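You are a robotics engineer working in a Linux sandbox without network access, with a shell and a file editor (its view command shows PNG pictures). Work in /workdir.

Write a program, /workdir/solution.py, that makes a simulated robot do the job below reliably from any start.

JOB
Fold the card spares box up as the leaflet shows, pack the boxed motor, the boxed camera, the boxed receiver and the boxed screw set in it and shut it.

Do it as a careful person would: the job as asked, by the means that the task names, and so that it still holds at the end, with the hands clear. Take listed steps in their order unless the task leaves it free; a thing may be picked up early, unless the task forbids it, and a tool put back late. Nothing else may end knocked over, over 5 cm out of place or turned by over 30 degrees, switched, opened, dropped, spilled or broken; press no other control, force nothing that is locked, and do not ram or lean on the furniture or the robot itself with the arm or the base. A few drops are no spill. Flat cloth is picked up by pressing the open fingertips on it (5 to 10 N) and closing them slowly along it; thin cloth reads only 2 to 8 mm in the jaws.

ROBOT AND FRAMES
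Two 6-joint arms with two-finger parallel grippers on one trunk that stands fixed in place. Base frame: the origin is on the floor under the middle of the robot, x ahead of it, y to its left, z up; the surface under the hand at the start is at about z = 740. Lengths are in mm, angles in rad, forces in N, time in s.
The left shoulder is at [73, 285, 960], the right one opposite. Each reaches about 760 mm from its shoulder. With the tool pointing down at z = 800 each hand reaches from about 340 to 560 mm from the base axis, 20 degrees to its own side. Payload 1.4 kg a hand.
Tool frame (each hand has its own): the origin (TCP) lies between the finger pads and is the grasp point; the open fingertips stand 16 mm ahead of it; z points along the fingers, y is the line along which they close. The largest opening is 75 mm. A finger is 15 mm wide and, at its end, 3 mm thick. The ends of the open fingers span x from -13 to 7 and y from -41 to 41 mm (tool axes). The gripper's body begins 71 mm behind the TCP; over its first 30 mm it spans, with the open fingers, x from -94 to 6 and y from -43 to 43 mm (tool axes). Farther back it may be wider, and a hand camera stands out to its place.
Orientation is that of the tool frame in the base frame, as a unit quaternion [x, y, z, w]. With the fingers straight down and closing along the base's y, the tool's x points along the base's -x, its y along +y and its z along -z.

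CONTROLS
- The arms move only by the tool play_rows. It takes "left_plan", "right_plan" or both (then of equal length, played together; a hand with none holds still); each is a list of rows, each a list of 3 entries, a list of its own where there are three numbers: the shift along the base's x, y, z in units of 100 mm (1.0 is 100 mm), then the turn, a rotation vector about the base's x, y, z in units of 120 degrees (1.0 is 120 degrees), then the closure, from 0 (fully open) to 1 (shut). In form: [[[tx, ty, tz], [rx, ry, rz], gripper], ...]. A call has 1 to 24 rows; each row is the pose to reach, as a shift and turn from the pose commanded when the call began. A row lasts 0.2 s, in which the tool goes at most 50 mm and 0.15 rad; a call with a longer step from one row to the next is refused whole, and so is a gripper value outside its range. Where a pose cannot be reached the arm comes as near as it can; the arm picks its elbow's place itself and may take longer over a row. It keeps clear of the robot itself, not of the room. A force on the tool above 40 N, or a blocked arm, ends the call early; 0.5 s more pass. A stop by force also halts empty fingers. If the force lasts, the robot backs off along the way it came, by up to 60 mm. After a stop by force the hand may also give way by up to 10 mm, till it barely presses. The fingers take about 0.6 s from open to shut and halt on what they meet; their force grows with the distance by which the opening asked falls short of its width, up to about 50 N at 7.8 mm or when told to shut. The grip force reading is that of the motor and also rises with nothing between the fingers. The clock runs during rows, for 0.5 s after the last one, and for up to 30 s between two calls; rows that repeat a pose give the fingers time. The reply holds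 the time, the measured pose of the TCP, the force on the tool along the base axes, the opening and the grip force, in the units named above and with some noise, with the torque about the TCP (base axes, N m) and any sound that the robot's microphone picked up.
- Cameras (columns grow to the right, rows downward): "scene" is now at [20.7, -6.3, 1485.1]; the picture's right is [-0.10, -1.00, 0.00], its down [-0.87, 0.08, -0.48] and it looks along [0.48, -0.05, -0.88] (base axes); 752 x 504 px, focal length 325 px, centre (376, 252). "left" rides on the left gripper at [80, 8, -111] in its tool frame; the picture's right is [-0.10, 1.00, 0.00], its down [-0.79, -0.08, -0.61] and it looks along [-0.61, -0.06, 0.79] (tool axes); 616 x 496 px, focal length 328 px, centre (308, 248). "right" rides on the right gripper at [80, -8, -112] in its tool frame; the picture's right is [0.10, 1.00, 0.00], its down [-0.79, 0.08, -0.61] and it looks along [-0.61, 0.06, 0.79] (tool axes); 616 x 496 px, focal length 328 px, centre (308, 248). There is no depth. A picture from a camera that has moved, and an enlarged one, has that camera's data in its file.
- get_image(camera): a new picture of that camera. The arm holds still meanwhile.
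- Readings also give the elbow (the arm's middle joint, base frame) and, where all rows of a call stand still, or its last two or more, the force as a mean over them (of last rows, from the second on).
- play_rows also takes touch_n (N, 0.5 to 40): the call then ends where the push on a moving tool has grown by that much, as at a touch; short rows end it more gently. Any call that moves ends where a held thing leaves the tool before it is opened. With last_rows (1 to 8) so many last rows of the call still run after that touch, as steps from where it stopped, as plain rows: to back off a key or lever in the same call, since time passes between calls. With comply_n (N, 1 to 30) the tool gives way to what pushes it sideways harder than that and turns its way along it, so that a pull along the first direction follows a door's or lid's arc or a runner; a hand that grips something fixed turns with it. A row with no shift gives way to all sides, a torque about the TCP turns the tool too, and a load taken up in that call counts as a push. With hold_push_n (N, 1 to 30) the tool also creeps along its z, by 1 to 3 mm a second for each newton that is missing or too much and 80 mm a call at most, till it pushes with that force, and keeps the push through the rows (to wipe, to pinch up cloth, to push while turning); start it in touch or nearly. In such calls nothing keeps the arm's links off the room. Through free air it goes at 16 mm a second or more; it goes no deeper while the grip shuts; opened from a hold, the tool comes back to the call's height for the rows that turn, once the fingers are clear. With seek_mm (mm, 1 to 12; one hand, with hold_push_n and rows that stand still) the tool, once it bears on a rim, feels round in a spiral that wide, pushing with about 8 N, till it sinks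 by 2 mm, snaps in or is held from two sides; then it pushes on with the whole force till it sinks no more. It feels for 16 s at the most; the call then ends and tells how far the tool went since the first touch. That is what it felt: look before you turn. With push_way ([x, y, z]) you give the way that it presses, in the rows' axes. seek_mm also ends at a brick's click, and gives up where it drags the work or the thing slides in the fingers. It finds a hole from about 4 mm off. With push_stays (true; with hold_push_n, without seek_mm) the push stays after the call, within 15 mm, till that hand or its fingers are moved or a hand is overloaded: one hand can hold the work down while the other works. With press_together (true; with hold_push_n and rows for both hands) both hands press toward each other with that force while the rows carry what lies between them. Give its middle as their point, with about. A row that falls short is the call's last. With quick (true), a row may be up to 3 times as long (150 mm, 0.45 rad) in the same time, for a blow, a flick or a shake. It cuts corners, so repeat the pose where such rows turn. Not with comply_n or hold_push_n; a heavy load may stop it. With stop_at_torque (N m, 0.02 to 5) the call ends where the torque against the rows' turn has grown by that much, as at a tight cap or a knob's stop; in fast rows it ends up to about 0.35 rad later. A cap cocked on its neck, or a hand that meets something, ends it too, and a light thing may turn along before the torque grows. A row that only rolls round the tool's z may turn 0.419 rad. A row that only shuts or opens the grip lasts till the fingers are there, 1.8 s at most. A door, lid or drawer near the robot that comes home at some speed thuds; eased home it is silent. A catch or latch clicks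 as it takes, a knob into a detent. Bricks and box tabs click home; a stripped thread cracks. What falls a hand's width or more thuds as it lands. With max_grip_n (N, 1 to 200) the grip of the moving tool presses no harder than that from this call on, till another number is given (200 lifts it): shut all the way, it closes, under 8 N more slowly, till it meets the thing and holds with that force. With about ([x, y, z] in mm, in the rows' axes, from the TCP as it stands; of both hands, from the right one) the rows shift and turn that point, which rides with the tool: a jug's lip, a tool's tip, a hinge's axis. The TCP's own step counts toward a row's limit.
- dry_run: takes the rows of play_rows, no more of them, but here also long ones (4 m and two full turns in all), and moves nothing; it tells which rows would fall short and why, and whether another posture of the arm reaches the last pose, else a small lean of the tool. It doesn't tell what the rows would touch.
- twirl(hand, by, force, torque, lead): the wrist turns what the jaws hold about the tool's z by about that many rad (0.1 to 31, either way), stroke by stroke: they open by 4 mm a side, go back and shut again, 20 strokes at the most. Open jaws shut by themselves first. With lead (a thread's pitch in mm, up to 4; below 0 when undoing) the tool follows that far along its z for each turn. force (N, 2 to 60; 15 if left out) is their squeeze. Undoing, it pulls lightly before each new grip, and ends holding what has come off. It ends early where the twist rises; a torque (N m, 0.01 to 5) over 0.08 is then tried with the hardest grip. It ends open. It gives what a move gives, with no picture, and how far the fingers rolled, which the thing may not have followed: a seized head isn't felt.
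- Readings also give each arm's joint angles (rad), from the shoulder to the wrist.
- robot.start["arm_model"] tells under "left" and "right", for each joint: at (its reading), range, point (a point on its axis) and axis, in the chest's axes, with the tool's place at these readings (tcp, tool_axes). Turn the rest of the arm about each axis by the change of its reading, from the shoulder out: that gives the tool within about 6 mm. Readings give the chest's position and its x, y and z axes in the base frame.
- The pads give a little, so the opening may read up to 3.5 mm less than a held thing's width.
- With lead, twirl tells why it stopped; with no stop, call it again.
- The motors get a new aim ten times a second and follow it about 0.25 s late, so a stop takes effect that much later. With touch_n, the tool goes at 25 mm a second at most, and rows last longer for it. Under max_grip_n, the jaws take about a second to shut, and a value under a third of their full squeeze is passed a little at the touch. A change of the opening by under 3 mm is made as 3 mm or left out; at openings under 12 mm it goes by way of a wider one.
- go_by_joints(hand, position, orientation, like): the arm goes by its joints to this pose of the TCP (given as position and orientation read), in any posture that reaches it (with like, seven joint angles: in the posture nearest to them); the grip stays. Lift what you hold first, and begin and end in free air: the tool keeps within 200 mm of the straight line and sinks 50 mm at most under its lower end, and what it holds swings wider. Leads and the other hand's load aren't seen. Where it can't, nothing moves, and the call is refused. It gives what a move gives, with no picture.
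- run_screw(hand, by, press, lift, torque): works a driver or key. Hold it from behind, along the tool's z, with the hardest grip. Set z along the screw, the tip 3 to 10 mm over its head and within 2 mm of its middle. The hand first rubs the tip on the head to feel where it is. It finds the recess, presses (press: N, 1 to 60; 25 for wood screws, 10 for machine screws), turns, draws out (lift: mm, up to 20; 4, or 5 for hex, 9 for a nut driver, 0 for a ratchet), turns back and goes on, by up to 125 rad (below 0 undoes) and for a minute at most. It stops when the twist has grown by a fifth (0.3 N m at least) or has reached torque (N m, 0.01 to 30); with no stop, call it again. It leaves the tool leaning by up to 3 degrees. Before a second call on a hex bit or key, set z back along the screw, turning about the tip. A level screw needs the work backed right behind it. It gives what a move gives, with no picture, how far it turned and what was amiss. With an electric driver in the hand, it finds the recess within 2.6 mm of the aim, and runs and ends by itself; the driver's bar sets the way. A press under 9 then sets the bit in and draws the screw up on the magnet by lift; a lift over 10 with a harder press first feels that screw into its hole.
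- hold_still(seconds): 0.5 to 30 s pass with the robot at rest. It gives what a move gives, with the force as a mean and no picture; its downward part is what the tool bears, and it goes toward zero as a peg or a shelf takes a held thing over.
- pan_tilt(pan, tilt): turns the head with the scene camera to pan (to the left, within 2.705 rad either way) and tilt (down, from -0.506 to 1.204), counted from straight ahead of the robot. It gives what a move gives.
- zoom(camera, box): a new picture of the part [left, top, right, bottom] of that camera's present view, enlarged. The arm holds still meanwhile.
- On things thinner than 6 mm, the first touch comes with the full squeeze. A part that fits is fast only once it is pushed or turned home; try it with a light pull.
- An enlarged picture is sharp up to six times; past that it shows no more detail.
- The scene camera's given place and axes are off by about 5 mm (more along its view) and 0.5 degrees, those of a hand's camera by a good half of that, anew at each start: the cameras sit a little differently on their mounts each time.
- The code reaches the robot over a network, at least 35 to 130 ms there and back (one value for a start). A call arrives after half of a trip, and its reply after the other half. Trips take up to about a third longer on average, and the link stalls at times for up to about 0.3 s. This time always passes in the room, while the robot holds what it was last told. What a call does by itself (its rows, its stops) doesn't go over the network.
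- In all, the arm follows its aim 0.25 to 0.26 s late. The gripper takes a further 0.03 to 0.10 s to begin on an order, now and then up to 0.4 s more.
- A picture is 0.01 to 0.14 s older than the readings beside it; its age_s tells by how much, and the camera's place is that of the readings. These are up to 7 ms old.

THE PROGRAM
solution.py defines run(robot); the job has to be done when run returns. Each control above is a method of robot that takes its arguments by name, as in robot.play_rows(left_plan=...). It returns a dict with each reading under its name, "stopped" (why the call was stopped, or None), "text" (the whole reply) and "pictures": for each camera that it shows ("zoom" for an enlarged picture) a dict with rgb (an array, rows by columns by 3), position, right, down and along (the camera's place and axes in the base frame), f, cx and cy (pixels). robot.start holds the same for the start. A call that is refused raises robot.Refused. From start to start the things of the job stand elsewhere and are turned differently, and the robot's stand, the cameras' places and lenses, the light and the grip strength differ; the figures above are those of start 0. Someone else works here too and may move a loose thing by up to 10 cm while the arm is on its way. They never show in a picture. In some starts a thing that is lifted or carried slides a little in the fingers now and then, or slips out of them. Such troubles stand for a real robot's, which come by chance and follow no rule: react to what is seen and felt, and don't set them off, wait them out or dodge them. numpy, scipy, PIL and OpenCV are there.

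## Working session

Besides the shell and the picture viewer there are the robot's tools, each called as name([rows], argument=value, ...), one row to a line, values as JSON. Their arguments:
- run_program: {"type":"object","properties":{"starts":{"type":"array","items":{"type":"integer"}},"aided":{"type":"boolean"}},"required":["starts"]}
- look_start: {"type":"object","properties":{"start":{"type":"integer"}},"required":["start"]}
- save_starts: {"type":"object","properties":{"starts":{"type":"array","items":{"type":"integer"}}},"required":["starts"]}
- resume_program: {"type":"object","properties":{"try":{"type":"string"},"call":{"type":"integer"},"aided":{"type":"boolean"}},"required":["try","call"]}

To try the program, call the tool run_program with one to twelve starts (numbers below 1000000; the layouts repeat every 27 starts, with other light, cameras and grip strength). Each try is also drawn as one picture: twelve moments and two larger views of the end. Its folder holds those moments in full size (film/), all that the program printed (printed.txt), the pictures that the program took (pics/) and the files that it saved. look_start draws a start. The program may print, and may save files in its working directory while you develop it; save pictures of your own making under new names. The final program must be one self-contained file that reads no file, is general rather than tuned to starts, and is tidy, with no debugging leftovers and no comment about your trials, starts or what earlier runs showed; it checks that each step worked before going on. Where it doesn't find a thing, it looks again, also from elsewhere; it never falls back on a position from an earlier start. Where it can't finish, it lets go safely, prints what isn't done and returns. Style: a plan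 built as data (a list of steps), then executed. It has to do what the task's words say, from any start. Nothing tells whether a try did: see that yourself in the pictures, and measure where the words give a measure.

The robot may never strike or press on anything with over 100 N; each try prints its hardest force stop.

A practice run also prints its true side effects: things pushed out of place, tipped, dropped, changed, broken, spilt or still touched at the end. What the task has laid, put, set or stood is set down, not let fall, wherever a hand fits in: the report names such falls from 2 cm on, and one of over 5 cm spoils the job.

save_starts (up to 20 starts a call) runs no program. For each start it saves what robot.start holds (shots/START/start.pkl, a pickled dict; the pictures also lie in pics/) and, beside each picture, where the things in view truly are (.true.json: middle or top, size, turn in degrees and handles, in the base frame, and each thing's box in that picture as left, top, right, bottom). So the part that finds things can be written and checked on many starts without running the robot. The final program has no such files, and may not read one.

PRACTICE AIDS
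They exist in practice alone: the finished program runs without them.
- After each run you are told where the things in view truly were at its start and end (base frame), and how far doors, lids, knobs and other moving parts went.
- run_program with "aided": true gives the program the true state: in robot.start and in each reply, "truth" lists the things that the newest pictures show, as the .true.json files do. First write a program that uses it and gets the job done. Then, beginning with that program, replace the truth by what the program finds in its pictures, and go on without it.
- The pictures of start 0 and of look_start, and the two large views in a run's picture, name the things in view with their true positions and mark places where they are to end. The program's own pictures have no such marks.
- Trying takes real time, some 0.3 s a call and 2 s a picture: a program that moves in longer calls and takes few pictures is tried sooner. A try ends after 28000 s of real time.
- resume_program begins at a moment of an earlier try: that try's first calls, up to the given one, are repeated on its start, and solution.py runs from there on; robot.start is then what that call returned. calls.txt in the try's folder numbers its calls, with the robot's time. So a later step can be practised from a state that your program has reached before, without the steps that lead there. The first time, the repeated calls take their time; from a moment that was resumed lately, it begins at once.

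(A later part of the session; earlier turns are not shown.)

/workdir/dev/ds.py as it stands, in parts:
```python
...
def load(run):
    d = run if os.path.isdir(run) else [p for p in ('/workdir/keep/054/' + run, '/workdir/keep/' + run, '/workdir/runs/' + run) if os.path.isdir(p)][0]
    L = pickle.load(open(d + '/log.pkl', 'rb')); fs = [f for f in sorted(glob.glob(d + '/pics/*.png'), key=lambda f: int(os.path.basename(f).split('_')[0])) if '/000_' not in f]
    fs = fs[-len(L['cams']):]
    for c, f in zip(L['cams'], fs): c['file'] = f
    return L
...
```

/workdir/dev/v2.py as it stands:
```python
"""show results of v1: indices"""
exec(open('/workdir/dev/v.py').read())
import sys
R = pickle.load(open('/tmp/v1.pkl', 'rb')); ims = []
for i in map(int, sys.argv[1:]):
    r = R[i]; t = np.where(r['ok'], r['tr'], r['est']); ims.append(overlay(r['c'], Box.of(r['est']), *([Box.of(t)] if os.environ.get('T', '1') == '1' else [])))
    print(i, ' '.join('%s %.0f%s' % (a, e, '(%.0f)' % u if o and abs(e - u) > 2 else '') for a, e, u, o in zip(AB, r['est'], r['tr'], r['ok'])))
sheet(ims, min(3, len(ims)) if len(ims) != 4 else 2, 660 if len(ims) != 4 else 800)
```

```bash
cd /workdir && export OMP_NUM_THREADS=1 OPENBLAS_NUM_THREADS=1; cat dev/off.py dev/b.sh; ls /tmp/v1.pkl keep keep/*; python3 dev/v2.py 10 11 12 51
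```

```text
"""offline helpers"""
import glob, numpy as np
np.set_printoptions(suppress=True, precision=1, linewidth=200)
src=''.join(open(f).read() for f in sorted(glob.glob('/workdir/src/*.py')))
def dbg(*a): pass
exec(src)
def sl(h,tip,R):
    q=inverse(h,tip-R@TCP_TO_TIP,R); m=np.minimum(q-JOINT_LOW,JOINT_HIGH-q); return deg(m.min()), int(m.argmin())
import sys as _s, types as _t
_m=_t.ModuleType('solution'); _m.__dict__.update(globals()); _s.modules['solution']=_m; S=_m
_src=open('/workdir/dev/smoke.py').read(); exec(_src[_src.index('def spheres'):_src.index('def real')])
def ik(h,pose):
    p=pose[0]-pose[1]@TCP_TO_TIP; q=inverse(h,p,pose[1]); s=deg(slack(q))
    return q,(s if norm(chain(h,q)[0]-p)<1 else -10-norm(chain(h,q)[0]-p)/3)
def margins(poses):
    """poses: {hand: pose} -> (slack deg, hands mm, plate mm, table mm)"""
    B={};s=99;pl=99;tb=99
    for h,p in poses.items():
        q,m=ik(h,p); s=min(s,m); c=B[h]=spheres(h,q,p[2] if len(p)>2 else 0)
        pl=min(pl,(np.hypot(np.maximum(c[:,0]-147,0),np.maximum(c[:,2]-893,0))-c[:,3]).min()); tb=min(tb,(c[30:,2]-c[30:,3]).min()-740)
    d=199
    if len(B)==2:
        a,b=B['left'],B['right']; d=(np.linalg.norm(a[:,None,:3]-b[None,:,:3],axis=2)-a[:,None,3]-b[None,:,3]).min()
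    return np.array([s,d,pl,tb])
def worst(L): return np.min([margins(p) for p in L],0)
def merit(m): return min(m[0],(m[1]-15)*.7,m[2]*.8,m[3])
#!/bin/bash
# b.sh EXP.py [RUN TAG]...
cd /workdir; e=$1; shift
{ cat src/*.py dev/dbg.py
python3 - "$@" <<'P'
import pickle,zlib,base64,glob,sys
A=[a for a in sys.argv[1:] if a]; S=[]
for run,tag in zip(A[::2],A[1::2]):
    r=sorted(glob.glob('runs/%s*'%run))[-1]; s=dict(pickle.load(open(r+'/log.pkl','rb'))['states'][tag],tag=tag)
    S.append(base64.b64encode(zlib.compress(pickle.dumps(s))).decode()); print('resume',r[5:],s['n'],file=sys.stderr)
print('STATES = %r; STATE = STATES[0] if STATES else None'%S)
P
cat $e; } > solution.py
python3 -c "import solution"
/tmp/v1.pkl
keep/50_fold_052.py

keep:
044_start1
048_start1
054
055
056
057
058
060
50_fold_052.py
src_048
src_056
x059_start27

keep/044_start1:
calls.txt
film
film.png
log.pkl
out.txt
pics
printed.txt
solution.py

keep/048_start1:
calls.txt
film
film.png
log.pkl
out.txt
pics
printed.txt
solution.py

keep/054:
054_start0
054_start10
054_start2
054_start20
054_start21
054_start23

keep/055:
055_start0
055_start10
055_start2
055_start20
055_start21
055_start23

keep/056:
056_start10

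keep/057:
057_start35
057_start48
057_start50

keep/058:
058_start14
058_start27
058_start29
058_start35
058_start36
058_start7

keep/060:
060_start36
061_start27

keep/src_048:
10_math.py
20_arm.py
25_box.py
30_vision.py
40_calib.py
50_fold.py
55_lid.py

keep/src_056:
10_math.py
20_arm.py
25_box.py
30_vision.py
40_calib.py
50_fold.py
55_lid.py
70_plan.py

keep/x059_start27:
calls.txt
film
film.png
log.pkl
out.txt
pics
printed.txt
solution.py
10 x 364 y 37 hd -5 pitch 0 F 45(1) top 1 in 1 B 3 lid 1 tk -2 L 74 lfe 72 lbe 80 lw -0 R 76 rfe 84 rbe 58 rw 1
11 x 358(360) y 28 hd -4 pitch 0 F 44(1) top 1 in 1 B 3 lid 2 tk -1 L 74 lfe 73 lbe 80 lw -0 R 78 rfe 84 rbe 57 rw 2
12 x 355 y 23 hd -4 pitch 0 F 37(1) top 1 in 1 B 3 lid 2 tk -2 L 73 lfe 73 lbe 80 lw 0 R 78 rfe 84 rbe 58 rw 1
51 x 382 y 101(98) hd -6 pitch 0 F 72(0) top 2 in 1 B 3 lid 1 tk 1 L 87(83) lfe 71 lbe 72 lw -1 R 81 rfe 80 rbe 80 rw 2
```

View /workdir/pics/m.png

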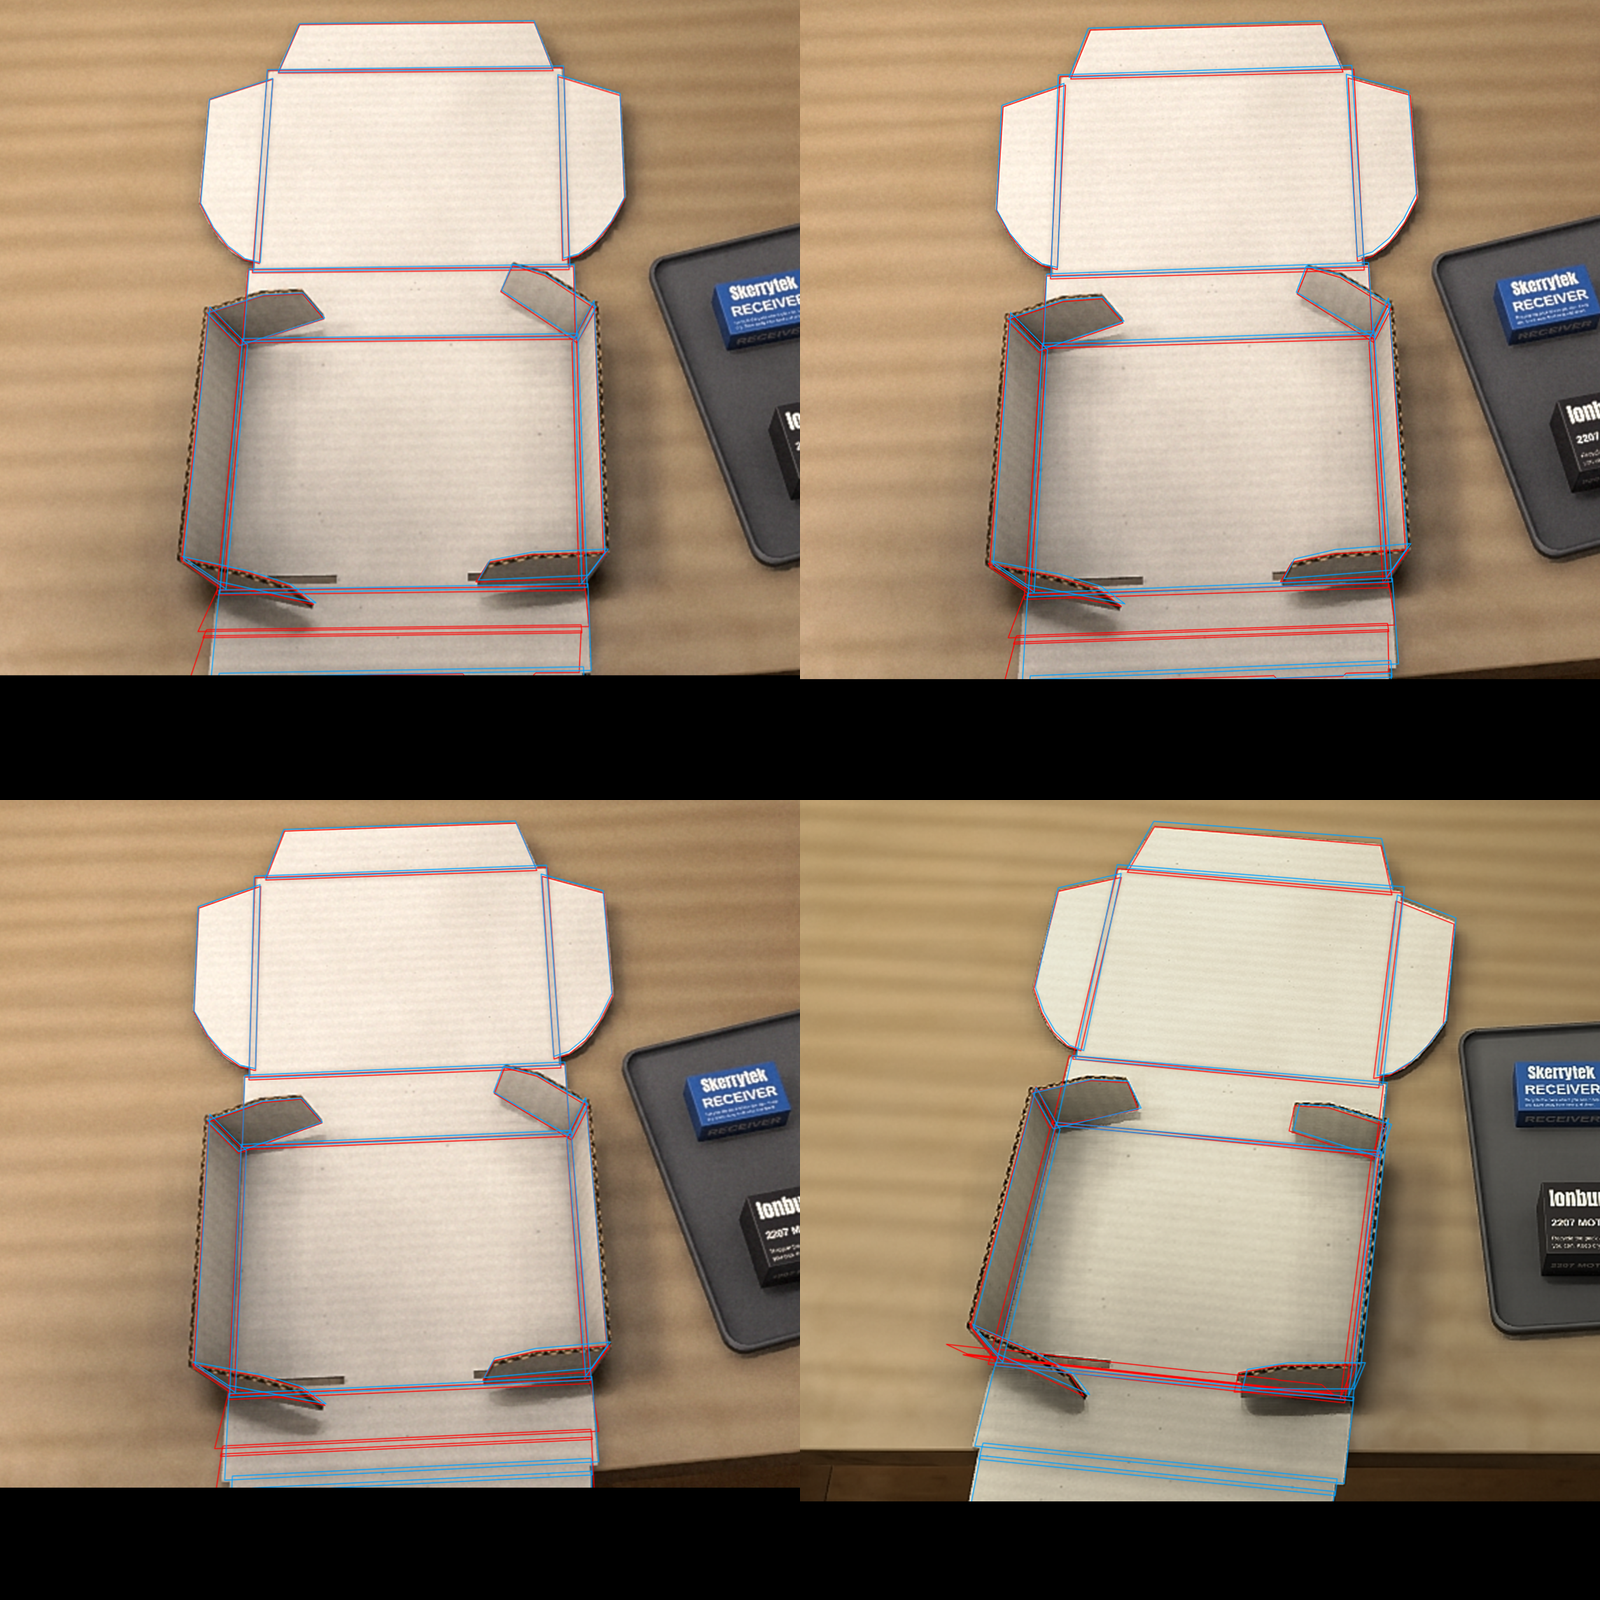

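```bash
cd /workdir && cp -r src keep/src_061 && cat keep/058/058_start7/printed.txt | tail -20; python3 - <<'E'
import pickle
s=pickle.load(open('shots/3/start.pkl','rb')); print([k for k in s], s['head pan, tilt'] if 'head pan, tilt' in s else '')
for i in range(0,27,3):
    s=pickle.load(open('shots/%d/start.pkl'%i,'rb')); print(i,[s[k] for k in s if 'pan' in k], end=' ')
E
cat dev/w1.py
```

```text
fold the right back ear in: stopped in row 17 (right hand): the arm was blocked; the commanded pose is now the measured one
pack the boxed motor: stopped in row 12 (right hand): the held thing left the tool; the commanded pose is now the measured one
['stopped', 'text', 't', 'left_position', 'left_orientation', 'left_force', 'left_torque', 'left_width', 'left_finger_force', 'left_joint angles', 'left_elbow', 'right_position', 'right_orientation', 'right_force', 'right_torque', 'right_width', 'right_finger_force', 'right_joint angles', 'right_elbow', 'chest position', 'chest axes', 'head pan, tilt', 'pictures', 'arm_model'] [0.201, 1.098]
0 [[-0.096, 1.068]] 3 [[0.201, 1.098]] 6 [[0.134, 1.073]] 9 [[-0.086, 1.14]] 12 [[-0.049, 1.133]] 15 [[0.068, 1.077]] 18 [[0.12, 0.941]] 21 [[0.122, 1.119]] 24 [[-0.143, 1.126]] """evaluate tray and part finding"""
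exec(open('/workdir/dev/v.py').read())
import multiprocessing, sys
cv2.setNumThreads(1)
def one(d):
    L=load(d); out=[]; st=[v['extra'] for v in L['states'].values()]
    if not st or 'turn' not in st[0]: return out
    st=st[0]; mine=lambda p: st['pivot']+st['off']+rz(st['turn'])[:2,:2]@(vec(*p[:2])-st['pivot'])
    lev=[c for c in L['cams'] if c['kind']=='scene'][2]
    for i,c in enumerate(L['cams']):
        if c['kind']!='scene' or not (i==0 or c['tag'] in ('tray','inside') or c['tag']=='look' and c['step'].startswith('pack')): continue
        k=cam(c).placed(lev['p'],lev['R']); h,w=k.rgb.shape[:2]
        rays=np.array([[(u-k.centre[0])/k.f,(v-k.centre[1])/k.f,1] for u in (0,w) for v in (0,h)])@k.R.T
        pts=(k.p+rays*((740-k.p[2])/rays[:,2:])).clip((150,-450,740),(620,330,740))
        t=time.time(); v=View(k,pts,0,hulls(c)); C=Colours(v); tag='%s %d %s'%(d[-11:],c['n'],c['tag'] or 'wide')
        if c['tag'] in ('','tray'):
            tr=C.tray(); T=c['T']['order tray']
            out.append((tag,'tray',1,*(vec(99,99,99) if tr is None else np.r_[tr.middle-mine(T['centre']),deg(tr.heading-st['turn'])-T['yaw']-90]),True,None))
        for name,kind in PARTS.items():
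            T=c['T'][name]; sp=v.spots(vec(*mine(T['centre']),760)[None])[0]
            vis=T['n']==c['n'] and all(C.pick(v.free,sp+np.array(o))>.5 and (0<sp+o).all() and (sp+o<v.size).all() for o in ((30,30),(-30,30),(30,-30),(-30,-30)))
            gone=not any(C.pick(v.free,sp+np.array(o))>.5 and (0<sp+o).all() and (sp+o<v.size).all() for o in ((40,40),(-40,40),(40,-40),(-40,-40),(0,0)))
            if not vis and not gone: continue
            s,p=C.part(kind); per=90 if 'motor' in name else 180
            out.append((tag,name,s,*(p.middle-mine(T['centre'])),(deg(p.heading-st['turn'])-T['yaw']-90+per/2)%per-per/2,vis,p.size[2]==kind.size[2]))
    return out
if __name__=='__main__':
    runs=[r for r in sorted(glob.glob('/workdir/keep/0[56][0-9]/*')) if len(sys.argv)<2 or any(a in r for a in sys.argv[1:])]
    t=time.time(); R=sum(multiprocessing.Pool(2).map(one,runs,1),[]); print(time.time()-t)
    for name in ['tray',*PARTS]:
        A=np.array([r[2:6] for r in R if r[1]==name and r[6]]); G=[r[2] for r in R if r[1]==name and not r[6]]
        print(name,len(A),'score',np.round(np.percentile(A[:,0],(0,5,50)),2).tolist(),'med',np.median(A[:,1:],0),'95%',np.percentile(np.abs(A[:,1:]),95,axis=0),'absent',np.round(sorted(G)[-3:],2).tolist())
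    n=0
    for r in R:
        if r[6] and (max(abs(r[3]),abs(r[4]))>4.5 or abs(r[5])>6 or r[7] is False) and n<30: n+=1; print(r[0],r[1],'%.2f'%r[2],vec(*r[3:6]),r[7])
```

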